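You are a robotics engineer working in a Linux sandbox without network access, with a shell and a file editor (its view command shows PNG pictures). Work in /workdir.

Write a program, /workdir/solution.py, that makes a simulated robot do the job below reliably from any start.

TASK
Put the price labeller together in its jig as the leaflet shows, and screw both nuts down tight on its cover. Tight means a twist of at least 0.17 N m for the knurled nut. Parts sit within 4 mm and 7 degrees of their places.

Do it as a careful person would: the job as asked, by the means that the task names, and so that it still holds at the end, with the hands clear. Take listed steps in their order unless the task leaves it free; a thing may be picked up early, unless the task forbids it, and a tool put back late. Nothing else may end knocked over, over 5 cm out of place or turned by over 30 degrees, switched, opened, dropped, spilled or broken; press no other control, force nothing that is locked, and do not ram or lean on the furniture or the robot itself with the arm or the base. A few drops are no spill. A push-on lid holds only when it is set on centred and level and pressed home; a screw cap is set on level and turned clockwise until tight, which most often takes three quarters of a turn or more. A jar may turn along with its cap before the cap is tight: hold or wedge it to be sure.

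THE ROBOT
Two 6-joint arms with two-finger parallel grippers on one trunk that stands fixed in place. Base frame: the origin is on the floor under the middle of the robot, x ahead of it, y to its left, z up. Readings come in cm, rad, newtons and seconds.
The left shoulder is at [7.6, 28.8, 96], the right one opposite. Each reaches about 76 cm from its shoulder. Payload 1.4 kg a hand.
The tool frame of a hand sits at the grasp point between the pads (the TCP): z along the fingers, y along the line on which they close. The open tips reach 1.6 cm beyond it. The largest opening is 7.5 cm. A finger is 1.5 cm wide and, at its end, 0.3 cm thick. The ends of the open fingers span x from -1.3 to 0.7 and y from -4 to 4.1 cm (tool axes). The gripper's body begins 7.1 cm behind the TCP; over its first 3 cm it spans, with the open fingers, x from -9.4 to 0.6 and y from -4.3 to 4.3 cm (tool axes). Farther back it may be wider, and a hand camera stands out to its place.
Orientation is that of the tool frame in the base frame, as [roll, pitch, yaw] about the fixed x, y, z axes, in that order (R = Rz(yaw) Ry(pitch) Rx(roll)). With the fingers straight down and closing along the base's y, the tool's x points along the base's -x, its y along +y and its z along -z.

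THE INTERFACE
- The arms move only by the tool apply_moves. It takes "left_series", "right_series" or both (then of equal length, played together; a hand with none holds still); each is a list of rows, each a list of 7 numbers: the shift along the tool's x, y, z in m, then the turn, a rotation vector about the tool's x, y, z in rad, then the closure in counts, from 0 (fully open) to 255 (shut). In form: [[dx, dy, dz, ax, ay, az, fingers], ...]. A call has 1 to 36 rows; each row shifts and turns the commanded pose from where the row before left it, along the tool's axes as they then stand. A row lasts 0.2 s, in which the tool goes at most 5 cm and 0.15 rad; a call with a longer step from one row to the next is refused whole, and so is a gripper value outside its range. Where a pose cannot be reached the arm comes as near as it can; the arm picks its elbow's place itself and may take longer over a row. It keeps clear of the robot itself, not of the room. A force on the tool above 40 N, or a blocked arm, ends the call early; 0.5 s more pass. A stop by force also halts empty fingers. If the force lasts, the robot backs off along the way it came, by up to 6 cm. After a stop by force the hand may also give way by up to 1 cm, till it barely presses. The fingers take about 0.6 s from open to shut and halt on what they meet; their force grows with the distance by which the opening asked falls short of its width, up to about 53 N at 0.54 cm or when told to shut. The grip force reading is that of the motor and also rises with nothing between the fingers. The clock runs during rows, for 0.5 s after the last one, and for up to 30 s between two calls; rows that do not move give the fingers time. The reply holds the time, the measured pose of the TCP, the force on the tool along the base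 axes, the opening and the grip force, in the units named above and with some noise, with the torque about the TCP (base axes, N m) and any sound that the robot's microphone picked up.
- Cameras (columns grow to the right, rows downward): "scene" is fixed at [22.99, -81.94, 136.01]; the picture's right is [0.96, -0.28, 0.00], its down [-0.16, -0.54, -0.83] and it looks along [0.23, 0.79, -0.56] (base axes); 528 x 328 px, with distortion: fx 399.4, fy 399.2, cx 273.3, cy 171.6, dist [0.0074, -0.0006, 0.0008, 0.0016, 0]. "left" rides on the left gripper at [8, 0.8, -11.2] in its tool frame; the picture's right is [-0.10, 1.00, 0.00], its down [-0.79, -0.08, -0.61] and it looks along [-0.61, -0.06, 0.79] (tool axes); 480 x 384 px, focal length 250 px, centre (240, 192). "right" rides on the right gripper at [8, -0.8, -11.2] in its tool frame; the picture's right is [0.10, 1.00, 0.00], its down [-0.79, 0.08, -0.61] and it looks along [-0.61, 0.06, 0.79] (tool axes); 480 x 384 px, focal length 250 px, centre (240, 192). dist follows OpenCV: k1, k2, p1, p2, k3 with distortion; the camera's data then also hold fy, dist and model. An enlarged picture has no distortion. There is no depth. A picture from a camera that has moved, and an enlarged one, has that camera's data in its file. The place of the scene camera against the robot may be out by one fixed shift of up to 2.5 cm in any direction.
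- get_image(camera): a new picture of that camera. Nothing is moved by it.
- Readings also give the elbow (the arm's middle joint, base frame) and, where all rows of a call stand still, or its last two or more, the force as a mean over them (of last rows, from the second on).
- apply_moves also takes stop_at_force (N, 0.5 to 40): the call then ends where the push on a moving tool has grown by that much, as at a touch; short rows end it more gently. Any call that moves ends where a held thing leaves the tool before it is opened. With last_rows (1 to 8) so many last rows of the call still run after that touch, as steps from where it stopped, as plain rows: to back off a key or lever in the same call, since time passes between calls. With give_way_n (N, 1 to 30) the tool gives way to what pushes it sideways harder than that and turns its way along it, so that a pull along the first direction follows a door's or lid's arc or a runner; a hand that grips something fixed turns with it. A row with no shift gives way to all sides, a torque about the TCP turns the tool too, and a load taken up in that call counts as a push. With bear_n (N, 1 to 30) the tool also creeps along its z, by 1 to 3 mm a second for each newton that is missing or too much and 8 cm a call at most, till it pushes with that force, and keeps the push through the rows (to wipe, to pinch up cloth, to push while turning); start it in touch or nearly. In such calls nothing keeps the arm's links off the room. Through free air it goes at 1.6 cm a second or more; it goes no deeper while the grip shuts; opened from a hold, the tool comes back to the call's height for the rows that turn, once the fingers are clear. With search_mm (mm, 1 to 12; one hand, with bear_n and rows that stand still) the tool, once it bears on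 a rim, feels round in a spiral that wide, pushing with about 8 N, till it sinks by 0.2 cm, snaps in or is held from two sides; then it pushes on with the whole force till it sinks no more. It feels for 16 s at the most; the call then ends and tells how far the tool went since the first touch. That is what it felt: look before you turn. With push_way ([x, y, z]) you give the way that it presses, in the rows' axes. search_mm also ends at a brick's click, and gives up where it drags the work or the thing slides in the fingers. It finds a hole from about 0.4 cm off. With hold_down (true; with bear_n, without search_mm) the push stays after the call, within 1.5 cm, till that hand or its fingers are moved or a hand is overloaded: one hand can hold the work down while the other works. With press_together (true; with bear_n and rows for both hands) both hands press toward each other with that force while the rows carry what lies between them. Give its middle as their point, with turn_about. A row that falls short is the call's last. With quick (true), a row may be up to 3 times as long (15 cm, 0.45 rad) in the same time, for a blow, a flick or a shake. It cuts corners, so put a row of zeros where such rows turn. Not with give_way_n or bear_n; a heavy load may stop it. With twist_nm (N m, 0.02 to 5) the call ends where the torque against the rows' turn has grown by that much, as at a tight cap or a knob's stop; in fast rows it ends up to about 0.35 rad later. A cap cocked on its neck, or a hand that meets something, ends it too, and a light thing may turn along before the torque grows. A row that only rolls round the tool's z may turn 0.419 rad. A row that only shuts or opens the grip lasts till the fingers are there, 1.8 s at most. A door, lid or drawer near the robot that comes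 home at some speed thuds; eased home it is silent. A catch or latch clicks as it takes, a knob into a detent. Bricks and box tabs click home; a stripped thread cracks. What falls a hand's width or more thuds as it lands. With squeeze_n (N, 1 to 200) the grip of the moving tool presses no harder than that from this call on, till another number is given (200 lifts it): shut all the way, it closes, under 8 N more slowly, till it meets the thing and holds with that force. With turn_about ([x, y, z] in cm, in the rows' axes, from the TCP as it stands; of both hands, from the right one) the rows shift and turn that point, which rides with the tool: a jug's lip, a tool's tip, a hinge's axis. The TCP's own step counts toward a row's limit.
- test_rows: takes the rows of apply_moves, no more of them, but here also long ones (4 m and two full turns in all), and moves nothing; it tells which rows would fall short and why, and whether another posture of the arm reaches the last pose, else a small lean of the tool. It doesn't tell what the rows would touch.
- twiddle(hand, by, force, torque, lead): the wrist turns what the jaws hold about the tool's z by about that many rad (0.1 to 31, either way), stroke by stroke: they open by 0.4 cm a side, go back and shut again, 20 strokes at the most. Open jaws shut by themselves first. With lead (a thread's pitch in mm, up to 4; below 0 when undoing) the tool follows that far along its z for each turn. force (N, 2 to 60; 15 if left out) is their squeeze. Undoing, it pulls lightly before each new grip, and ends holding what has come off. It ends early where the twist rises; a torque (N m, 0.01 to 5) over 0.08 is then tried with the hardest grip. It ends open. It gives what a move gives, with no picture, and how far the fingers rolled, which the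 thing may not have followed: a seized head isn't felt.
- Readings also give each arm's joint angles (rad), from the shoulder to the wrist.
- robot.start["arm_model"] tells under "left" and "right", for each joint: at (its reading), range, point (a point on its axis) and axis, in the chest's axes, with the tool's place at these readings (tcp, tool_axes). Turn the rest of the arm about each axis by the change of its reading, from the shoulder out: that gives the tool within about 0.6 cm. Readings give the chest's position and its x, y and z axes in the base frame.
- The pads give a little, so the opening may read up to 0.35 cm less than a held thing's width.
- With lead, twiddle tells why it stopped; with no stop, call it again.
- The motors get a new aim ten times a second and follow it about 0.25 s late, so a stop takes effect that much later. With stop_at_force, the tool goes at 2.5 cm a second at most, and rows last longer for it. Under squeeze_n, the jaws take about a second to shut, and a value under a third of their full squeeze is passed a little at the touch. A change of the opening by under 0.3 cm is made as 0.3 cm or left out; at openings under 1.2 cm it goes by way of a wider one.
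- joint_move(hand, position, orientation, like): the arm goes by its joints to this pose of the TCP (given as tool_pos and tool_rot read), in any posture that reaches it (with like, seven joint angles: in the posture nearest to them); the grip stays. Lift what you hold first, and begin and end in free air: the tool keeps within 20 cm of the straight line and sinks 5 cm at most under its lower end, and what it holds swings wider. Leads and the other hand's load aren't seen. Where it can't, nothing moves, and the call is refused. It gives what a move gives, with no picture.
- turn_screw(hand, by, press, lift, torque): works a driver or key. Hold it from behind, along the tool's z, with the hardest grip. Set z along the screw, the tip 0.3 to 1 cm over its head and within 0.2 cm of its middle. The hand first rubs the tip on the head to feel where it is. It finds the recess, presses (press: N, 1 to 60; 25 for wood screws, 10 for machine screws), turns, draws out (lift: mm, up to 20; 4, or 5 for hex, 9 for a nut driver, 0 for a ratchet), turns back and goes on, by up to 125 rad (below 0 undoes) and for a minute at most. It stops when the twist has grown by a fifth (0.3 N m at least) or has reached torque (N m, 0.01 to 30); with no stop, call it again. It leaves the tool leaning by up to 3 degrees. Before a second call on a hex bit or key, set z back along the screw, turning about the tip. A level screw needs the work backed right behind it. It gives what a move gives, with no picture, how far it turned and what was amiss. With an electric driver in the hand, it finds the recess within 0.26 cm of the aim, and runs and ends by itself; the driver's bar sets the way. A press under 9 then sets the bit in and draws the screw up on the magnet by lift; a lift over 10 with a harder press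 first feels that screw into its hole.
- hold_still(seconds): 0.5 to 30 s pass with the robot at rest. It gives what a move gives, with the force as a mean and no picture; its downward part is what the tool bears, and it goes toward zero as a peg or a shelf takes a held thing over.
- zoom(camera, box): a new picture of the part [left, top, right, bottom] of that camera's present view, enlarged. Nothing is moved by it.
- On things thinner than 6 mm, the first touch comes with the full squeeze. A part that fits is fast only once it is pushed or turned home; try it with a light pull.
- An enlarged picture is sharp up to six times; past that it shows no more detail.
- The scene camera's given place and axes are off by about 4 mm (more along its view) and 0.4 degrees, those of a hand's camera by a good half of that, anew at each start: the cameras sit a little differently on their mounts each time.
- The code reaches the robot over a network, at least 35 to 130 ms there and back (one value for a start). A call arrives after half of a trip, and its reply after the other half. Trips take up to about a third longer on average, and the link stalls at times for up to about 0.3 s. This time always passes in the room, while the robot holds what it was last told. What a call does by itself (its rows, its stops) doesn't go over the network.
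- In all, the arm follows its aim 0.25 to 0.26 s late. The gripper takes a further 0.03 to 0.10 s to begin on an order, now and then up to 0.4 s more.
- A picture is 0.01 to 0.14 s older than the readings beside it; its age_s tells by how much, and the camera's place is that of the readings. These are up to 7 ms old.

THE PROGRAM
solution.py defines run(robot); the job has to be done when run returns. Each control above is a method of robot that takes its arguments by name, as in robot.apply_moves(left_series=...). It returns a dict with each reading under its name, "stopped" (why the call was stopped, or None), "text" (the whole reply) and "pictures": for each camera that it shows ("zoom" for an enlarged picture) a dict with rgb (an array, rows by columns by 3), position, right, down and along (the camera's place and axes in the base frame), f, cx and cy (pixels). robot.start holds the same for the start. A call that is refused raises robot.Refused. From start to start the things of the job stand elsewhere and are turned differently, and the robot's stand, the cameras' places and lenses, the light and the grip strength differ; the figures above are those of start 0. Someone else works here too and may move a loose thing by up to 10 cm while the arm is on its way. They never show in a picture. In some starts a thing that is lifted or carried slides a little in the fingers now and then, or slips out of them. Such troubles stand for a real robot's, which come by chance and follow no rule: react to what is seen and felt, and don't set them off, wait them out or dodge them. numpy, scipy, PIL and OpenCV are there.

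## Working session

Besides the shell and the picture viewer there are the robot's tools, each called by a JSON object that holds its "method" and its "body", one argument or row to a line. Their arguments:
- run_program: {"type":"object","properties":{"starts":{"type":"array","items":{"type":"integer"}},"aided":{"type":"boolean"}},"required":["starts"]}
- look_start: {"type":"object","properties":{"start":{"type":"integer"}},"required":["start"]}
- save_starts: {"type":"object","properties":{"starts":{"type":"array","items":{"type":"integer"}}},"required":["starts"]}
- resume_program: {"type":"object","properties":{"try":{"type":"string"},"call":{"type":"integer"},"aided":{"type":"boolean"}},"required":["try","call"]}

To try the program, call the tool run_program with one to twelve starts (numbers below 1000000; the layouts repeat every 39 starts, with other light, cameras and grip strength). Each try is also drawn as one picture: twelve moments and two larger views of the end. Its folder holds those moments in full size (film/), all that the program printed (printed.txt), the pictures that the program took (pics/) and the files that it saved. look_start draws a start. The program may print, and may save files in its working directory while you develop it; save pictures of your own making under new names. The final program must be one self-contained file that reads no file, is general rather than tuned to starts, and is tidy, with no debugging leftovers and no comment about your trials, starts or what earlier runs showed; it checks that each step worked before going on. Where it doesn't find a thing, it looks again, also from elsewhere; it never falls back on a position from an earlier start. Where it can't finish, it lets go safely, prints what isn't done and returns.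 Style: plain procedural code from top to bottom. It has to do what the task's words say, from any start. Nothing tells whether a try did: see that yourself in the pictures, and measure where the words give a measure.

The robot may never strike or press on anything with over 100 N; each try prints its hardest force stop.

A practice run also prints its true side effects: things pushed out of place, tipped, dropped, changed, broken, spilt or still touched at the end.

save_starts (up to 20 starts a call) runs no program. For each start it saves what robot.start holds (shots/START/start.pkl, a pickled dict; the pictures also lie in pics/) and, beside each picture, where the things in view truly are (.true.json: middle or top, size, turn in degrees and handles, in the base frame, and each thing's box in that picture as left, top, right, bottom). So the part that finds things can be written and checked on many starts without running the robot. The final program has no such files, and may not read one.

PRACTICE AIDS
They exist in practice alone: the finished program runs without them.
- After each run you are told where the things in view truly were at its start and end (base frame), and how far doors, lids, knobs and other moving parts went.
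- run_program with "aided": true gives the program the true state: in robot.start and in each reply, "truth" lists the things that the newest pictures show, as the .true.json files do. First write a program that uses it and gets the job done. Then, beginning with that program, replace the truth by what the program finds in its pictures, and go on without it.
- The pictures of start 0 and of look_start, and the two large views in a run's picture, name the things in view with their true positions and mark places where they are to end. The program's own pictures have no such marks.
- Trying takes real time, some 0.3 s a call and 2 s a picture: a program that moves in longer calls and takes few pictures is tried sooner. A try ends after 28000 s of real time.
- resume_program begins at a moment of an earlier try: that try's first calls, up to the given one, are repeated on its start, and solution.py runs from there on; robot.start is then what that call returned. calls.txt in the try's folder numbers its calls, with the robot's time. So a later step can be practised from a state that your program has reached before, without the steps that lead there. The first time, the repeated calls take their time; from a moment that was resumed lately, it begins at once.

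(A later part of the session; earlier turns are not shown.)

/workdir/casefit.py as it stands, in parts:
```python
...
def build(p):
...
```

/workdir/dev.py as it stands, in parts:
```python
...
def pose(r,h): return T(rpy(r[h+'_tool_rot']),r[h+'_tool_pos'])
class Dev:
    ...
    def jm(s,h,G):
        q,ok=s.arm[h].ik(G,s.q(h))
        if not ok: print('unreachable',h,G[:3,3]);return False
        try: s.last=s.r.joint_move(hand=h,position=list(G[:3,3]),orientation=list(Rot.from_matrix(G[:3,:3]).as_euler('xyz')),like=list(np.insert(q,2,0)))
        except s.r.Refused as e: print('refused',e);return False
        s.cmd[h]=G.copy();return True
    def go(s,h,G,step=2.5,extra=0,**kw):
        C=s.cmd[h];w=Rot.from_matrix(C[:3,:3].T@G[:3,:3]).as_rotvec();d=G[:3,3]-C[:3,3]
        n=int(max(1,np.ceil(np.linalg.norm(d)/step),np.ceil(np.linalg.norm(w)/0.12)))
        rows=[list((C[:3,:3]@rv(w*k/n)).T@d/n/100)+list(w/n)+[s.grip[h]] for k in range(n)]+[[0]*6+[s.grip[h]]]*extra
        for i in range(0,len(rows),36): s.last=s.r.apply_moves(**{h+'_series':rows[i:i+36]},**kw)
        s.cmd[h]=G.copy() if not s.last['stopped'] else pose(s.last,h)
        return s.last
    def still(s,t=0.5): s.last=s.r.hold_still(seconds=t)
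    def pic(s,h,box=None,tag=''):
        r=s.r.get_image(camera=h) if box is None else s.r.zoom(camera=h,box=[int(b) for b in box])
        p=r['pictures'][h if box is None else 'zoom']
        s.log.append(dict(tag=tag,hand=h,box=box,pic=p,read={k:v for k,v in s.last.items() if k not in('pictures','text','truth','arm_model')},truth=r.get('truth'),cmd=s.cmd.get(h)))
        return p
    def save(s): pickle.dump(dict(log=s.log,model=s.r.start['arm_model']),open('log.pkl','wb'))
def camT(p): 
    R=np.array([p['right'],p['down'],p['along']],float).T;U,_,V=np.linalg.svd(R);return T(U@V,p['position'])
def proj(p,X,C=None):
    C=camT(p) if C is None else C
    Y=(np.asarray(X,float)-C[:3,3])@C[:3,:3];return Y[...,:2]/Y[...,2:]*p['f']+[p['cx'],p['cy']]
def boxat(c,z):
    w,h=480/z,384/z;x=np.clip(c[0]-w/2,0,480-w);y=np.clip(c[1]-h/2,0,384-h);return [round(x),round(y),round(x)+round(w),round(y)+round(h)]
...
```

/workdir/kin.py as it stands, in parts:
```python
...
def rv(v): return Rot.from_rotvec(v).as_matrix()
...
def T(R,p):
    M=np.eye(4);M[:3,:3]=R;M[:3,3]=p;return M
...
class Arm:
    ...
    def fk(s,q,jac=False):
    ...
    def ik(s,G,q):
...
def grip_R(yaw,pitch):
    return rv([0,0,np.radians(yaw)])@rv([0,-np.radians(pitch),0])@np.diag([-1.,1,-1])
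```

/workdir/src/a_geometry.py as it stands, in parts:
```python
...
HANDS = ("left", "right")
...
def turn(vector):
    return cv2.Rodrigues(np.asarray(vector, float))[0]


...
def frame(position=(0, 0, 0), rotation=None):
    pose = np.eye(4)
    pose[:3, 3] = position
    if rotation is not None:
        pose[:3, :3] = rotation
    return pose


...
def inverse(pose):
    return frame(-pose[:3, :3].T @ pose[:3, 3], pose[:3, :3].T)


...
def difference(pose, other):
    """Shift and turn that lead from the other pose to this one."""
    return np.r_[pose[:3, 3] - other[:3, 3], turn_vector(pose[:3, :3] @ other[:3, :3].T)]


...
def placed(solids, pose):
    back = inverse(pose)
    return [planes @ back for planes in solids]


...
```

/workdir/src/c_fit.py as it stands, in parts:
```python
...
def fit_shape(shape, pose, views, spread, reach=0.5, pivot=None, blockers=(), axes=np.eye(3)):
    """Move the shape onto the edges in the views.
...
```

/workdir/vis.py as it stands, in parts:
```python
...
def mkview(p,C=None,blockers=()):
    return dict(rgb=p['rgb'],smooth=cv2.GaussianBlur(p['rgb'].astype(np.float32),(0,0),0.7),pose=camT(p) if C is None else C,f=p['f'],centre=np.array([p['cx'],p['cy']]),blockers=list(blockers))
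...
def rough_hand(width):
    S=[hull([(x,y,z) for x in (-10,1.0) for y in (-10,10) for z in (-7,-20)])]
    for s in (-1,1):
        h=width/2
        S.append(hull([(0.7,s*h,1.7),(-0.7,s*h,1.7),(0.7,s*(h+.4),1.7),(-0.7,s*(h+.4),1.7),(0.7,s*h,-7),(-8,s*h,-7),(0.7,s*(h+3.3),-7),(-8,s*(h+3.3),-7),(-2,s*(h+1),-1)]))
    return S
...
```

View /tmp/a.png

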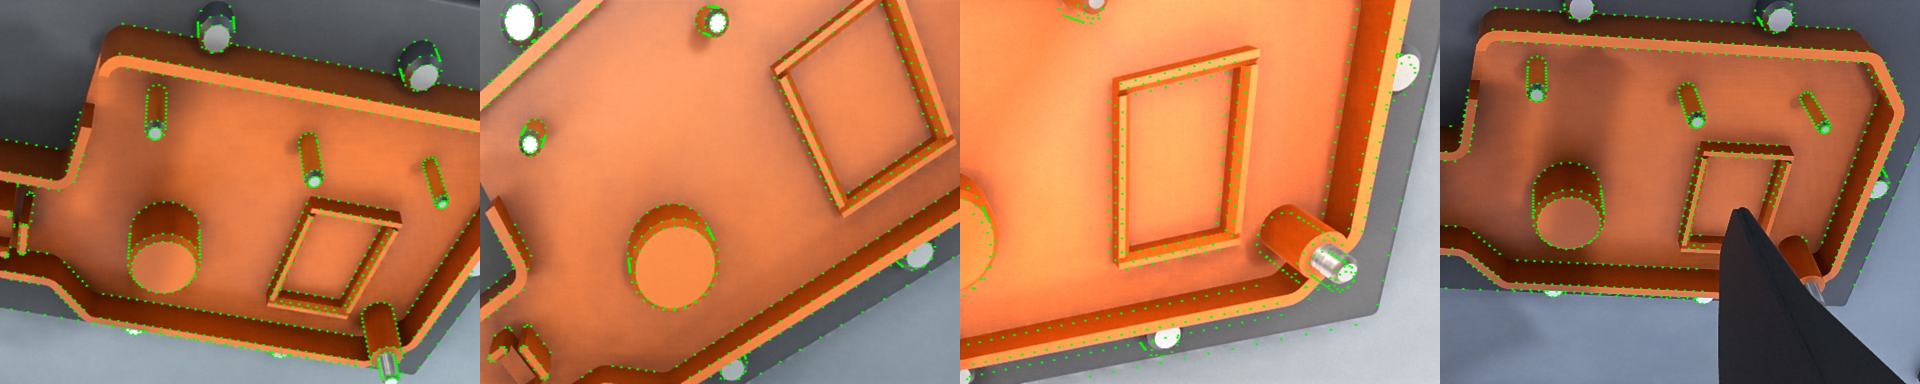

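```bash
cd /workdir
cat > t3.py <<'EOF'
from vis import *
from kin import Arm,J
data=pickle.load(open('cal0.pkl','rb'));del data[7]
for org,fn in (((41,1,74),'runs/004_start4/log.pkl'),((46,-4,74),'runs/004_start17/log.pkl')):
  M=pickle.load(open(fn,'rb'))['model']
  for h in HANDS:
    A=Arm(M[h]);D=[d for d in data if d['start']==org and d['hand']==h]
    print(org,h,len(D))
    for d in D:
        d['qq']=A.ik(d['tool'],np.array(d['q'])[J])[0];d['mount']=inverse(d['tool'])@d['cam']
        tt=d['truecam']@inverse(d['mount']);e=difference(tt,d['tool']);R=d['tool'][:3,:3];Ra=turn((0,0,d['qq'][0]*(1 if h=='right' else -1)))
        print(d['qq'].round(2),'tool',(e[:3]@R).round(2),np.degrees(e[3:]@R).round(2),'arm',(e[:3]@Ra).round(2),np.degrees(e[3:]@Ra).round(2))
    for name,sg in (('tool only',[1e-5]*6+[1]*3+[.1]*3),('both',[.05]*6+[1]*3+[.1]*3)):
        def res(x):
            return np.concatenate([difference(A.fk(d['qq']+x[:6])@frame(x[6:9],turn(x[9:12]))@d['mount'],d['truecam'])*[1,1,1,20,20,20] for d in D]+[x/np.array(sg)*.03])
        s=least_squares(res,np.zeros(12));print(name,np.degrees(s.x[:6]),s.x[6:9],np.degrees(s.x[9:]),'rms',s.fun[:-12].reshape(-1,6).std(0))
EOF
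python3 t3.py
```

```text
(41, 1, 74) left 8
[0.77 0.5  1.46 0.92 1.81 0.74] tool [-0.86  0.7   0.33] [-2.42  0.47  5.92] arm [ 0.17  1.15 -0.02] [ 2.77  3.31 -4.74]
[0.55 0.81 1.06 1.26 1.57 1.34] tool [-0.57  0.51  0.55] [-3.37 -1.09  5.52] arm [-0.36  0.67 -0.55] [ 1.92  3.03 -5.5 ]
[ 0.78  1.03  0.66  1.44  1.57 -0.79] tool [0.56 0.59 0.35] [1.01 3.24 5.22] arm [ 0.02  0.82 -0.35] [ 1.62  3.01 -5.2 ]
[0.55 0.76 1.17 1.23 1.57 1.59] tool [-0.53  0.48  0.61] [-3.08 -2.02  5.57] arm [-0.5   0.52 -0.61] [ 1.87  3.12 -5.6 ]
[ 0.65  0.21  1.96  0.47  1.51 -0.11] tool [0.53 0.97 0.63] [-1.1   3.44  5.07] arm [-0.04  0.98 -0.81] [ 3.81  2.99 -3.91]
[0.69 0.75 1.19 1.2  1.56 0.69] tool [-0.52  0.97  0.37] [-3.11  1.08  5.27] arm [-0.21  1.08 -0.38] [ 1.74  2.77 -5.29]
[0.62 0.51 1.74 0.72 1.61 0.27] tool [-0.01  0.8   0.4 ] [-2.18  2.51  5.71] arm [-0.14  0.79 -0.4 ] [ 2.34  3.23 -5.27]
[0.8  0.74 1.35 0.89 1.64 0.44] tool [-0.11  1.12  0.47] [-2.75  2.07  5.68] arm [-0.31  1.09 -0.45] [ 2.5   3.43 -5.11]
tool only [-0.     0.001  0.     0.     0.    -0.   ] [-0.192  0.77   0.474] [-2.127  1.212  5.494] rms [0.15  0.302 0.303 0.336 0.498 0.071]
both [-0.16   3.202 -3.205  2.849  1.838 -1.226] [-0.07   0.247 -0.48 ] [ 0.17  -0.049  4.284] rms [0.186 0.123 0.213 0.103 0.08  0.045]
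(41, 1, 74) right 7
[0.81 0.56 1.38 0.97 1.82 0.79] tool [ 0.13 -1.1   0.54] [ 2.28  1.5  -3.62] arm [-0.76 -0.79 -0.56] [-1.2   3.48  2.64]
[0.6  0.88 0.94 1.32 1.58 1.38] tool [-0.34 -0.42  0.29] [ 2.79 -0.04 -2.9 ] arm [-0.34 -0.41 -0.28] [-0.6   2.75  2.87]
[0.59 0.81 1.08 1.26 1.57 1.64] tool [-0.18 -0.27  0.32] [ 2.78 -0.86 -2.99] arm [-0.28 -0.16 -0.32] [-0.66  2.83  2.99]
[ 0.7   0.26  1.91  0.46  1.53 -0.07] tool [ 0.98 -1.09  0.42] [ 0.29  2.89 -2.97] arm [-0.56 -1.14 -0.85] [-1.94  2.76  2.44]
[0.73 0.82 1.08 1.24 1.57 0.73] tool [-0.18 -1.    0.19] [ 2.15  1.5  -2.76] arm [-0.54 -0.86 -0.2 ] [-0.63  2.53  2.77]
[0.83 0.82 1.22 0.95 1.65 0.48] tool [ 0.29 -1.24  0.37] [ 1.81  2.24 -3.22] arm [-0.77 -0.99 -0.42] [-1.01  3.06  2.88]
[0.66 0.56 1.67 0.75 1.63 0.31] tool [ 0.39 -0.96  0.23] [ 1.28  2.36 -3.25] arm [-0.63 -0.81 -0.29] [-0.99  2.82  2.97]
tool only [-0.  0.  0.  0.  0. -0.] [ 0.155 -0.867  0.34 ] [ 1.909  1.372 -3.103] rms [0.238 0.377 0.179 0.302 0.302 0.107]
both [-1.224  3.178 -3.702  3.31   0.268 -0.899] [ 0.68  -0.14  -0.418] [ 0.005 -0.308 -3.241] rms [0.139 0.131 0.136 0.042 0.067 0.033]
(46, -4, 74) left 4
[0.78 0.82 0.94 1.12 1.81 0.74] tool [ 0.41 -0.38  0.11] [-0.26 -1.89  1.58] arm [ 0.02 -0.52 -0.24] [ 1.89 -0.81 -1.39]
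[ 0.68  0.46  1.63  0.54  1.52 -0.09] tool [-0.09 -0.18  0.18] [-1.59 -0.86  1.88] arm [ 0.14 -0.2  -0.11] [ 2.21 -1.1  -0.85]
[0.65 0.76 1.31 0.91 1.62 0.29] tool [ 0.09 -0.23  0.27] [-1.13 -1.59  1.79] arm [ 0.03 -0.23 -0.28] [ 1.82 -1.13 -1.57]
[0.8  1.16 0.56 1.26 1.64 0.44] tool [ 0.1  -0.22  0.38] [-1.05 -1.64  1.6 ] arm [ 0.07 -0.22 -0.39] [ 1.89 -0.93 -1.38]
tool only [ 0. -0. -0. -0.  0. -0.] [ 0.127 -0.253  0.233] [-1.006 -1.495  1.714] rms [0.188 0.073 0.176 0.2   0.05  0.043]
both [ 1.36  -0.092  1.007 -2.041  1.856 -0.312] [ 0.182  0.404 -0.106] [-0.104  0.115  0.228] rms [0.053 0.08  0.06  0.048 0.034 0.03 ]
(46, -4, 74) right 7
[0.65 0.57 1.37 0.93 1.77 0.62] tool [ 0.32  0.42 -0.15] [-0.11 -2.39  2.24] arm [-0.02  0.54  0.03] [-0.76 -2.41 -2.08]
[0.45 1.01 0.68 1.44 1.58 1.23] tool [0.27 0.1  0.21] [-1.28 -2.03  2.03] arm [ 0.01  0.29 -0.22] [-1.47 -1.9  -2.03]
[0.45 0.92 0.89 1.34 1.57 1.49] tool [0.4  0.08 0.23] [-1.72 -1.75  1.92] arm [ 0.04  0.4  -0.23] [-1.6  -1.87 -1.91]
[ 0.51  0.31  1.84  0.49  1.44 -0.24] tool [ 0.02  0.14 -0.24] [ 1.8  -1.48  1.86] arm [-0.17  0.1   0.2 ] [-0.21 -1.59 -2.51]
[0.58 0.86 1.   1.28 1.57 0.58] tool [0.13 0.19 0.24] [ 0.18 -2.58  2.2 ] arm [-0.01  0.23 -0.23] [-1.55 -2.05 -2.21]
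[0.68 0.84 1.2  0.95 1.62 0.33] tool [0.15 0.3  0.15] [ 0.8  -2.3   2.23] arm [-0.02  0.32 -0.17] [-1.16 -2.03 -2.32]
[0.5  0.62 1.57 0.79 1.6  0.15] tool [0.09 0.18 0.01] [ 1.13 -2.24  2.13] arm [-0.06  0.19 -0.03] [-1.09 -2.12 -2.27]
tool only [ 0. -0. -0. -0.  0.  0.] [0.195 0.2   0.067] [ 0.113 -2.108  2.085] rms [0.169 0.175 0.233 0.327 0.129 0.091]
both [ 1.376 -1.46   3.565 -4.     1.827  0.497] [-0.128 -0.34  -0.371] [0.029 0.102 2.846] rms [0.087 0.12  0.107 0.043 0.045 0.043]
```

```bash
cd /workdir; cat > solution.py <<'EOF'
import sys; sys.path.insert(0,'/workdir')
from dev import *
def run(robot):
    D=Dev(robot);rng=np.random.default_rng(1)
    tr={t['name']:t for t in robot.start['truth']}
    c=np.array(tr['labeller case']['centre']);c[2]=76.5
    for h,other,sg in (('right','left',1),('left','right',-1)):
        D.jm(other,T(grip_R(0,0),[22,45*sg,100]))
        mount=np.linalg.inv(pose(robot.start,h))@camT(robot.start['pictures'][h]);p0=robot.start['pictures'][h]
        n=0
        while n<36:
            G=T(grip_R(rng.uniform(-120,120),rng.uniform(-15,35))@rv([rng.normal()*.1,0,0]),[rng.uniform(22,c[0]+8),-sg*rng.uniform(-12,38),rng.uniform(85,100)])
            C=G@mount;P=c+np.array([[0,-12,0],[0,12,0],[-5,5,0],[5,5,0]]);u=proj(p0,P,C)
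            if ((P-C[:3,3])@C[:3,2]).min()<8 or u[:,0].min()<20 or u[:,0].max()>460 or u[:,1].min()<15 or u[:,1].max()>190: continue
            q,ok=D.arm[h].ik(G,D.q(h))
            if not ok or q[2]<0.45 or not D.jm(h,G): continue
            n+=1
            for k in range(5 if n%12==0 else 1):
                if k:
                    d=[0,(0,2,0),(0,-2,0),(0,0,2),(0,0,-2)][k];w=[0,(0,0,.1),(0,0,-.1),(0,.08,0),(0,-.08,0)][k]
                    D.go(h,T(rv(w)@G[:3,:3],G[:3,3]+d));D.go(h,G)
                D.still(0.6);D.pic(h,tag=str(k))
                z=np.clip(min(480/(np.ptp(u[:,0])+60),384/(np.ptp(u[:,1])+60)),1.5,5);m=(u.min(0)+u.max(0))/2
                D.pic(h,boxat(m,z))
    D.save()
EOF
cat > t4.py <<'EOF'
from casefit import *
import sys
P,_=pickle.load(open('case2.pkl','rb'));s=build(P)
out=[]
for fn,org in eval(sys.argv[1]):
    LL=pickle.load(open(fn,'rb'));L=LL['log']
    for i in range(0,len(L),2):
        e=L[i];Tt=readpose(e['read'],e['hand']);C=camT(e['pic'])
        vs=[mkview(x['pic'],C,placed(rough_hand(7.5),Tt)) for x in L[i:i+2]]
        best=None
        K,sc,n=fit_shape(s,frame(org),vs[:1],[.5,.5,.5,.06,.06,.06],4.0,C[:3,3])
        for k in range(3):
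            K,sc,n=fit_shape(s,K,vs[1:],[1,1,1,.03,.03,.03],1.0)
            if sc>.8: break
        K,sc,n=fit_shape(s,K,vs[1:],[1,1,1,.03,.03,.03],.2)
        print(round(sc,2),end=' ')
        out.append(dict(start=org,hand=e['hand'],q=e['read'][e['hand']+'_joint angles'],tool=Tt,cam=C,truecam=frame(org)@inverse(K)@C,sc=sc,tag=e['tag'],cmd=e['cmd'],model=LL['model']))
pickle.dump(out,open('cal1.pkl','wb'))
EOF
```

```text
(no output)
```

{"method": "run_program", "body": {
  "starts": [4,16],
  "aided": true
}}

```text
start 4: the program ran to its end; ended at 254 s after 413 calls; force stops 0; side effects: none; picture: runs/005_start4/film.png
truly, at the start (base frame, cm): label roll middle [29.4, 43.2, 75.6], turned 174.0 degrees; feed wheel middle [30.0, 8.9, 75.0], turned -106.0 degrees; ink roller middle [38.5, 23.9, 75.8], turned -39.0 degrees; print head middle [34.8, 28.5, 75.9], turned 119.0 degrees; return spring middle [54.7, 28.4, 74.6], turned -94.0 degrees; squeeze lever middle [45.0, 45.0, 75.0], turned 1.0 degrees; labeller cover middle [35.5, -33.5, 76.1], turned 2.0 degrees; knurled nut middle [26.3, -13.1, 74.6], turned -44.0 degrees; knurled nut middle [43.4, -23.7, 75.4], turned 48.0 degrees; labeller case middle [41.2, 1.1, 77.3], turned -90.0 degrees; labeller jig middle [41.0, 1.0, 75.2], turned -90.0 degrees; labeller parts board middle [37.7, 31.8, 75.2], turned -90.0 degrees; cover board middle [35.4, -30.2, 74.8], turned -88.0 degrees; labeller leaflet middle [67.0, 1.6, 87.3], turned -83.0 degrees; small toilet cleaner bottle middle [56.6, 55.1, 82.9], turned 78.0 degrees
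truly, at the end (base frame, cm): feed wheel middle [30.0, 8.9, 75.0], turned -106.0 degrees; ink roller middle [38.5, 23.9, 75.8], turned -39.0 degrees; print head middle [34.8, 28.5, 75.9], turned 119.0 degrees; return spring middle [54.7, 28.4, 74.6], turned -94.0 degrees; squeeze lever middle [45.0, 45.0, 75.0], turned 1.0 degrees; labeller cover middle [35.5, -33.5, 76.1], turned 2.0 degrees; knurled nut middle [26.3, -13.1, 74.6], turned -44.0 degrees; knurled nut middle [43.4, -23.7, 75.4], turned 48.0 degrees; labeller case middle [41.2, 1.1, 77.3], turned -90.0 degrees; labeller jig middle [41.0, 1.0, 75.2], turned -90.0 degrees; labeller parts board middle [37.7, 31.8, 75.2], turned -90.0 degrees; cover board middle [35.4, -30.2, 74.8], turned -88.0 degrees; cistern block box middle [51.0, -48.5, 78.1], turned -86.0 degrees; labeller leaflet middle [67.0, 1.6, 87.3], turned -83.0 degrees; yellow display tray left front ear middle [46.1, -63.9, 74.1], turned to 0.0 degrees (shut 90.0, open 0.0); cistern block box middle [60.0, -48.0, 78.1], turned -96.0 degrees
truly, parts that move: yellow display tray left front ear turns from 90 (shut) to 0 (open) degrees: 0 at the start, 0 to 0 on the way, 0 at the end; yellow display tray left inner wall turns from 90 (shut) to 0 (open) degrees: 0 at the start, 0 to 0 on the way, 0 at the end
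refused it found no way there; nothing moved
refused it found no way there; nothing moved
refused it found no way there; nothing moved

start 16: the program ran to its end; ended at 300 s after 411 calls; force stops 0; side effects: none; picture: runs/005_start16/film.png
truly, at the start (base frame, cm): label roll middle [70.7, 39.5, 75.1], turned 115.0 degrees; feed wheel middle [23.4, 7.3, 75.0], turned 137.0 degrees; ink roller middle [38.0, 35.9, 75.8], turned -130.0 degrees; print head middle [47.3, 31.6, 75.9], turned 95.0 degrees; return spring middle [59.8, 26.0, 74.6], turned -103.0 degrees; squeeze lever middle [24.3, 33.7, 75.0], turned 103.0 degrees; labeller cover middle [41.9, -32.5, 76.1], turned 6.0 degrees; knurled nut middle [40.3, -22.4, 75.4], turned -107.0 degrees; knurled nut middle [30.2, -3.6, 74.6], turned -80.0 degrees; labeller parts board middle [43.5, 31.0, 75.2], turned -90.0 degrees; labeller jig middle [46.0, 1.0, 75.2], turned -90.0 degrees; labeller case middle [46.2, 1.1, 77.3], turned -90.0 degrees; cover board middle [41.6, -29.2, 74.8], turned -84.0 degrees
truly, at the end (base frame, cm): label roll middle [70.7, 39.5, 75.1], turned 115.0 degrees; feed wheel middle [23.4, 7.3, 75.0], turned 137.0 degrees; ink roller middle [38.0, 35.9, 75.8], turned -130.0 degrees; print head middle [47.3, 31.6, 75.9], turned 95.0 degrees; return spring middle [59.8, 26.0, 74.6], turned -103.0 degrees; labeller cover middle [41.9, -32.5, 76.1], turned 6.0 degrees; knurled nut middle [40.3, -22.4, 75.4], turned -107.0 degrees; knurled nut middle [30.2, -3.6, 74.6], turned -80.0 degrees; labeller parts board middle [43.5, 31.0, 75.2], turned -90.0 degrees; labeller case middle [46.2, 1.1, 77.3], turned -90.0 degrees; labeller jig middle [46.0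, 1.0, 75.2], turned -90.0 degrees; cover board middle [41.6, -29.2, 74.8], turned -84.0 degrees; cistern block box middle [56.0, -48.5, 78.1], turned -86.0 degrees; yellow display tray left front ear middle [51.1, -63.9, 74.1], turned to 0.0 degrees (shut 90.0, open 0.0)
truly, parts that move: yellow display tray left front ear turns from 90 (shut) to 0 (open) degrees: 0 at the start, 0 to 0 on the way, 0 at the end
refused it found no way there; nothing moved
```

```bash
cd /workdir; python3 t4.py "[('runs/005_start4/log.pkl',(41,1,74)),('runs/005_start16/log.pkl',(46,1,74))]"; cat > t5.py <<'EOF'
from vis import *
from kin import Arm,J
data=[d for d in pickle.load(open('cal1.pkl','rb')) if d['sc']>.75]
def fkx(A,q,dq,dl):
    M=np.eye(4)
    for i in range(6):
        R=turn(A.ax[i]*(q[i]+dq[i]-A.at[i]));M=M@frame(dl[i][:3],turn(dl[i][3:]))@frame(A.pt[i]-R@A.pt[i],R)
    return M@A.T0
def grav(A,q):
    M,Jm,P,ax=A.fk(q,True)
    cs=[(2,(P[1]+P[2])/2,1.5),(3,(P[2]+P[3])/2,1.0),(6,P[5],1.2)]
    return np.array([sum(m*np.cross(c-P[i],[0,0,-9.8])@ax[i] for k,c,m in cs if k>i)/100 for i in range(6)])
for org in ((41,1,74),(46,1,74)):
  for h in HANDS:
    D=[d for d in data if d['start']==org and d['hand']==h];A=Arm(D[0]['model'][h])
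    print('==',org,h,len(D))
    for d in D:
        d['qq']=A.ik(d['tool'],np.array(d['q'])[J])[0];d['mount']=inverse(d['tool'])@d['cam'];d['g']=grav(A,d['qq'])
        d['fr']=np.clip((A.ik(d['cmd'],d['qq'])[0]-d['qq'])/.003,-1,1)
    for name,use in (('offs',''),('+base','b'),('+sag','s'),('+base+sag','bs'),('+all','bsl'),('+gain','bsg'),('+fric','bsf')):
        sg=np.r_[[.05]*6,[.3]*3,[.005]*3,np.array([1]*3+[.02]*3)*(1 if 'b' in use else 1e-5),np.array([.01]*6)*(1 if 's' in use else 1e-5),np.array([.3]*15)*(1 if 'l' in use else 1e-5),np.array([.02]*6)*(1 if 'g' in use else 1e-5),np.array([.01]*6)*(1 if 'f' in use else 1e-5)]
        act=sg>1e-5
        def res(y):
            x=np.zeros(len(sg));x[act]=y*sg[act]
            dl=np.zeros((6,6));dl[0]=x[12:18];dl[0,:3]+=A.pt[0]-turn(x[15:18])@A.pt[0];dl[1:,:3]=x[24:39].reshape(5,3)
            return np.concatenate([difference(fkx(A,d['qq'],x[:6]+x[18:24]*d['g']+x[39:45]*(d['qq']-A.at)+x[45:51]*d['fr'],dl)@frame(x[6:9],turn(x[9:12]))@d['mount'],d['truecam'])*[1,1,1,20,20,20] for d in D]+[y*.03])
        s=least_squares(res,np.zeros(act.sum()),max_nfev=6);x=np.zeros(len(sg));x[act]=s.x*sg[act];r=s.fun[:6*len(D)].reshape(-1,6)
        print(name,'rms',r.std(0),np.degrees(x[:6]).round(2),x[6:9].round(2),*([x[12:15].round(2),np.degrees(x[15:18]).round(2),'sag',x[18:24]] if use=='bs' else []),*([x[24:39].round(2)] if 'l' in use else []),*([x[39:45]] if 'g' in use else []),*([x[45:]] if 'f' in use else []))
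        if use=='bs':
            for d,rr in zip(D,r):
                if d['tag']!='0' and d is not None and org[0]==41 and h=='right': print('    ',d['tag'],rr.round(2))
EOF
python3 t5.py
```

```text
0.91 0.95 0.89 0.93 0.92 0.88 0.87 0.91 0.87 0.86 0.94 0.89 0.4 0.43 0.41 0.4 0.94 0.93 0.88 0.91 0.88 0.9 0.9 0.93 0.92 0.92 0.9 0.91 0.91 0.9 0.91 0.9 0.94 0.94 0.93 0.89 0.91 0.91 0.9 0.91 0.92 0.91 0.92 0.89 0.88 0.89 0.89 0.9 0.85 0.92 0.88 0.93 0.88 0.89 0.9 0.9 0.91 0.9 0.89 0.88 0.86 0.89 0.87 0.87 0.9 0.92 0.88 0.91 0.93 0.88 0.91 0.91 0.89 0.84 0.91 0.91 0.92 0.92 0.92 0.91 0.92 0.89 0.86 0.92 0.89 0.87 0.91 0.89 0.91 0.92 0.93 0.89 0.9 0.91 0.88 0.9 0.9 0.91 0.88 0.88 0.83 0.82 0.8 0.9 0.85 0.85 0.9 0.9 0.9 0.91 0.91 0.91 0.84 0.85 0.88 0.89 0.89 0.85 0.88 0.92 0.87 0.86 0.87 0.89 0.89 0.9 0.89 0.89 0.88 0.87 0.85 0.86 0.9 0.83 0.89 0.89 0.87 0.8 0.83 0.9 0.89 0.9 0.89 0.9 0.95 0.95 0.88 0.91 0.93 0.95 0.93 0.92 0.93 0.94 0.89 0.36 0.92 0.36 0.36 0.37 0.89 0.94 0.95 0.94 0.91 0.94 0.93 0.9 0.95 0.95 0.94 0.94 0.94 0.94 0.94 0.93 0.95 0.94 0.92 0.36 0.9 0.88 0.89 0.89 0.95 0.88 0.92 0.92 0.92 0.92 0.93 0.91 == (41, 1, 74) left 48
offs rms [0.155 0.266 0.231 0.065 0.051 0.046] [ 0.16  1.26 -1.01  2.6   1.69 -5.2 ] [-0.6  -0.03  0.48]
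+base rms [0.069 0.065 0.053 0.037 0.031 0.045] [ 0.56  0.04  0.49  2.68  1.69 -4.71] [-0.21 -0.04  0.05]
+sag rms [0.13  0.266 0.145 0.094 0.075 0.054] [  0.18   1.92 -10.02   2.71   1.67  -5.19] [-0.57  0.    0.36]
+base+sag rms [0.066 0.061 0.04  0.025 0.022 0.045] [ 0.58 -0.3  -0.31  3.09  1.72 -4.68] [-0.21 -0.03  0.07] [ 1.32 -0.34 -0.48] [-0.16 -0.28 -0.09] sag [-0.     0.001  0.002  0.009  0.019  0.   ]
+all rms [0.058 0.064 0.038 0.025 0.021 0.044] [ 0.61 -0.18  0.99  2.83  1.69 -4.64] [-0.22 -0.04  0.01] [ 0.34 -0.09 -0.05 -0.05  0.01 -0.1  -0.16  0.04  0.03 -0.11  0.03  0.18 -0.09  0.08 -0.01]
+gain rms [0.063 0.063 0.038 0.024 0.023 0.045] [ 0.6  -0.28 -0.63  3.09  1.73 -4.69] [-0.21 -0.04  0.02] [-0.001 -0.001 -0.003 -0.006 -0.009 -0.001]
+fric rms [0.047 0.048 0.035 0.026 0.021 0.025] [ 0.6  -0.36 -0.18  3.14  1.74 -4.67] [-0.22 -0.04  0.04] [-0.003 -0.001 -0.001 -0.001 -0.001 -0.   ]
== (41, 1, 74) right 44
offs rms [0.173 0.269 0.205 0.097 0.052 0.051] [-0.42  1.67 -1.64  2.73  0.33 -3.48] [ 0.08 -0.27  0.23]
+base rms [0.059 0.055 0.074 0.032 0.039 0.048] [-0.05  0.61  0.58  2.37 -0.07 -2.99] [ 0.39 -0.08 -0.19]
+sag rms [0.112 0.263 0.166 0.105 0.092 0.057] [-0.44  2.11 -4.83  2.51  0.44 -3.47] [ 0.1  -0.22  0.22]
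+base+sag rms [0.047 0.052 0.064 0.026 0.032 0.045] [ 0.01  0.19  0.12  2.53 -0.02 -2.92] [ 0.34 -0.06 -0.19] [ 1.4   0.31 -0.45] [ 0.09 -1.01  0.  ] sag [-0.     0.001  0.001  0.01   0.013  0.   ]
     1 [ 0.03  0.04  0.01 -0.02 -0.05 -0.1 ]
     2 [-0.09  0.09 -0.02 -0.02 -0.02  0.02]
     3 [-0.08  0.08  0.   -0.01 -0.05  0.01]
     4 [ 0.06  0.07 -0.04 -0.03 -0.02 -0.09]
     1 [-0.03 -0.07  0.09 -0.01 -0.03 -0.06]
     2 [ 0.02  0.05  0.06 -0.01 -0.02  0.06]
     3 [-0.01  0.    0.06 -0.   -0.04  0.02]
     4 [-0.03  0.04  0.05 -0.01 -0.03  0.03]
+all rms [0.044 0.053 0.062 0.026 0.029 0.045] [ 0.06  0.38 -0.16  2.32 -0.08 -2.84] [ 0.34 -0.06 -0.14] [-0.06 -0.05 -0.04 -0.    0.   -0.04 -0.04 -0.03  0.06 -0.    0.01 -0.01  0.06 -0.05  0.14]
+gain rms [0.045 0.053 0.064 0.025 0.033 0.044] [ 0.    0.29  0.42  2.42 -0.03 -2.9 ] [ 0.33 -0.06 -0.22] [ 0.     0.001 -0.003 -0.002 -0.006  0.   ]
+fric rms [0.038 0.044 0.063 0.026 0.031 0.029] [-0.02  0.16  0.19  2.48 -0.03 -2.92] [ 0.35 -0.06 -0.23] [-0.002 -0.001 -0.001 -0.    -0.    -0.001]
== (46, 1, 74) left 43
offs rms [0.232 0.341 0.362 0.099 0.099 0.041] [-0.1   1.63 -1.8   3.67  2.51  2.03] [-0.52  0.09  0.52]
+base rms [0.065 0.063 0.057 0.04  0.054 0.039] [0.22 0.14 0.26 3.86 2.64 2.4 ] [-0.01  0.11 -0.1 ]
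+sag rms [0.193 0.348 0.229 0.123 0.117 0.063] [ -0.07   2.85 -12.79   3.78   2.52   2.06] [-0.46  0.14  0.26]
+base+sag rms [0.066 0.051 0.041 0.035 0.038 0.04 ] [ 0.21 -0.15  0.23  4.25  2.63  2.41] [-0.02  0.13 -0.04] [ 1.65 -0.67 -0.58] [-0.33 -0.3  -0.03] sag [-0.     0.001 -0.001  0.016  0.021  0.   ]
+all rms [0.057 0.042 0.037 0.03  0.037 0.039] [0.24 0.26 0.79 3.78 2.55 2.47] [-0.02  0.1  -0.13] [-0.06 -0.02 -0.05 -0.02 -0.03 -0.09 -0.03 -0.03  0.08 -0.09 -0.02 -0.02 -0.06  0.16  0.13]
+gain rms [0.06  0.045 0.04  0.031 0.036 0.04 ] [ 0.3   0.25 -0.57  4.33  2.63  2.42] [-0.02  0.11 -0.13] [-0.004  0.003 -0.003 -0.009 -0.012 -0.001]
+fric rms [0.059 0.05  0.036 0.03  0.035 0.027] [ 0.19 -0.1  -0.01  4.24  2.62  2.38] [-0.01  0.13 -0.06] [-0.002 -0.001 -0.    -0.001 -0.    -0.001]
== (46, 1, 74) right 48
offs rms [0.116 0.189 0.187 0.077 0.045 0.056] [ 0.25  1.19 -0.93  2.03  2.35  0.07] [-0.21  0.16 -0.05]
+base rms [0.077 0.075 0.105 0.045 0.043 0.057] [0.75 0.77 0.37 1.95 2.34 0.64] [ 0.12  0.21 -0.08]
+sag rms [0.107 0.185 0.17  0.088 0.052 0.065] [ 0.25  1.49 -2.9   1.91  2.34  0.06] [-0.18  0.14 -0.1 ]
+base+sag rms [0.081 0.069 0.088 0.037 0.042 0.053] [0.79 0.31 0.6  2.11 2.39 0.68] [ 0.11  0.19 -0.01] [ 1.15  0.1  -0.13] [ 0.6  -0.88  0.13] sag [-0.     0.001 -0.001  0.011  0.029  0.   ]
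+all rms [0.058 0.065 0.083 0.037 0.042 0.051] [0.92 0.72 1.35 1.88 2.3  0.85] [ 0.09  0.16 -0.06] [ 0.39  0.33 -0.02 -0.03 -0.06 -0.17 -0.21 -0.23  0.02 -0.1  -0.12  0.32 -0.02 -0.2   0.06]
+gain rms [0.069 0.072 0.085 0.038 0.042 0.053] [ 0.74  1.3  -0.05  2.08  2.39  0.64] [ 0.1  0.2 -0.1] [-0.001  0.014 -0.006 -0.009 -0.013  0.   ]
+fric rms [0.073 0.062 0.085 0.037 0.044 0.035] [0.76 0.2  0.83 2.06 2.39 0.66] [0.14 0.18 0.01] [-0.002 -0.001 -0.001 -0.    -0.    -0.   ]
```

```bash
cd /workdir
cat > t6.py <<'EOF'
from vis import *
from kin import Arm,J
data=pickle.load(open('cal1.pkl','rb'))
import matplotlib
EOF
python3 -c "import matplotlib" ; python3 -c "import torch"; python3 -c "import sklearn"; python3 -c "import cv2;print(cv2.__version__)"
cat > t6.py <<'EOF'
from vis import *
from kin import Arm,J
data=pickle.load(open('cal1.pkl','rb'))
for org in ((41,1,74),(46,1,74)):
  for h in HANDS:
    D=[d for d in data if d['start']==org and d['hand']==h];A=Arm(D[0]['model'][h]);prev=None;E=[];S=[];Q=[]
    for d in D:
        q=A.ik(d['tool'],np.array(d['q'])[J])[0];qc=A.ik(d['cmd'],q)[0]
        if prev is not None and d['tag']=='0': E.append(qc-q);S.append(np.sign(qc-prev));Q.append(q)
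        prev=q
    E=np.array(E)*1000;S=np.array(S)
    print(org,h)
    print(' +',np.array([E[S[:,j]>0,j].mean() for j in range(6)]).round(1),np.array([E[S[:,j]>0,j].std() for j in range(6)]).round(1))
    print(' -',np.array([E[S[:,j]<0,j].mean() for j in range(6)]).round(1),np.array([E[S[:,j]<0,j].std() for j in range(6)]).round(1))
EOF
python3 t6.py
```

```text
4.12.0
(41, 1, 74) left
 + [1.4 6.4 6.1 6.3 4.5 3.8] [2.6 4.3 2.7 4.  3.1 2.4]
 - [-1.4 -7.7 -6.3 -4.3 -5.1 -4.7] [2.4 3.1 4.4 4.5 2.4 2.4]
(41, 1, 74) right
 + [2.3 6.1 5.5 5.6 5.5 4.9] [2.4 3.  3.5 4.9 2.2 2.3]
 - [-1.8 -7.  -6.2 -5.  -5.2 -3.5] [1.3 2.1 5.7 4.2 2.1 3.6]
(46, 1, 74) left
 + [ 1.2  7.8  8.1 14.9  3.5  3.3] [ 1.8  4.6  3.7 25.4  3.1  2.4]
 - [-1.3 -8.2 -9.4 -5.7 -2.9 -3.2] [1.3 2.4 9.1 6.6 2.6 2.6]
(46, 1, 74) right
 + [0.4 6.6 4.2 5.5 3.5 3.2] [2.1 3.9 3.8 4.1 2.2 2.6]
 - [-1.3 -6.2 -7.8 -1.4 -4.5 -3.5] [1.7 2.6 5.8 5.7 2.8 2.1]Traceback (most recent call last):
  File "<string>", line 1, in <module>
    import matplotlib
ModuleNotFoundError: No module named 'matplotlib'
Traceback (most recent call last):
  File "<string>", line 1, in <module>
    import torch
ModuleNotFoundError: No module named 'torch'
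Traceback (most recent call last):
  File "<string>", line 1, in <module>
    import sklearn
ModuleNotFoundError: No module named 'sklearn'
```

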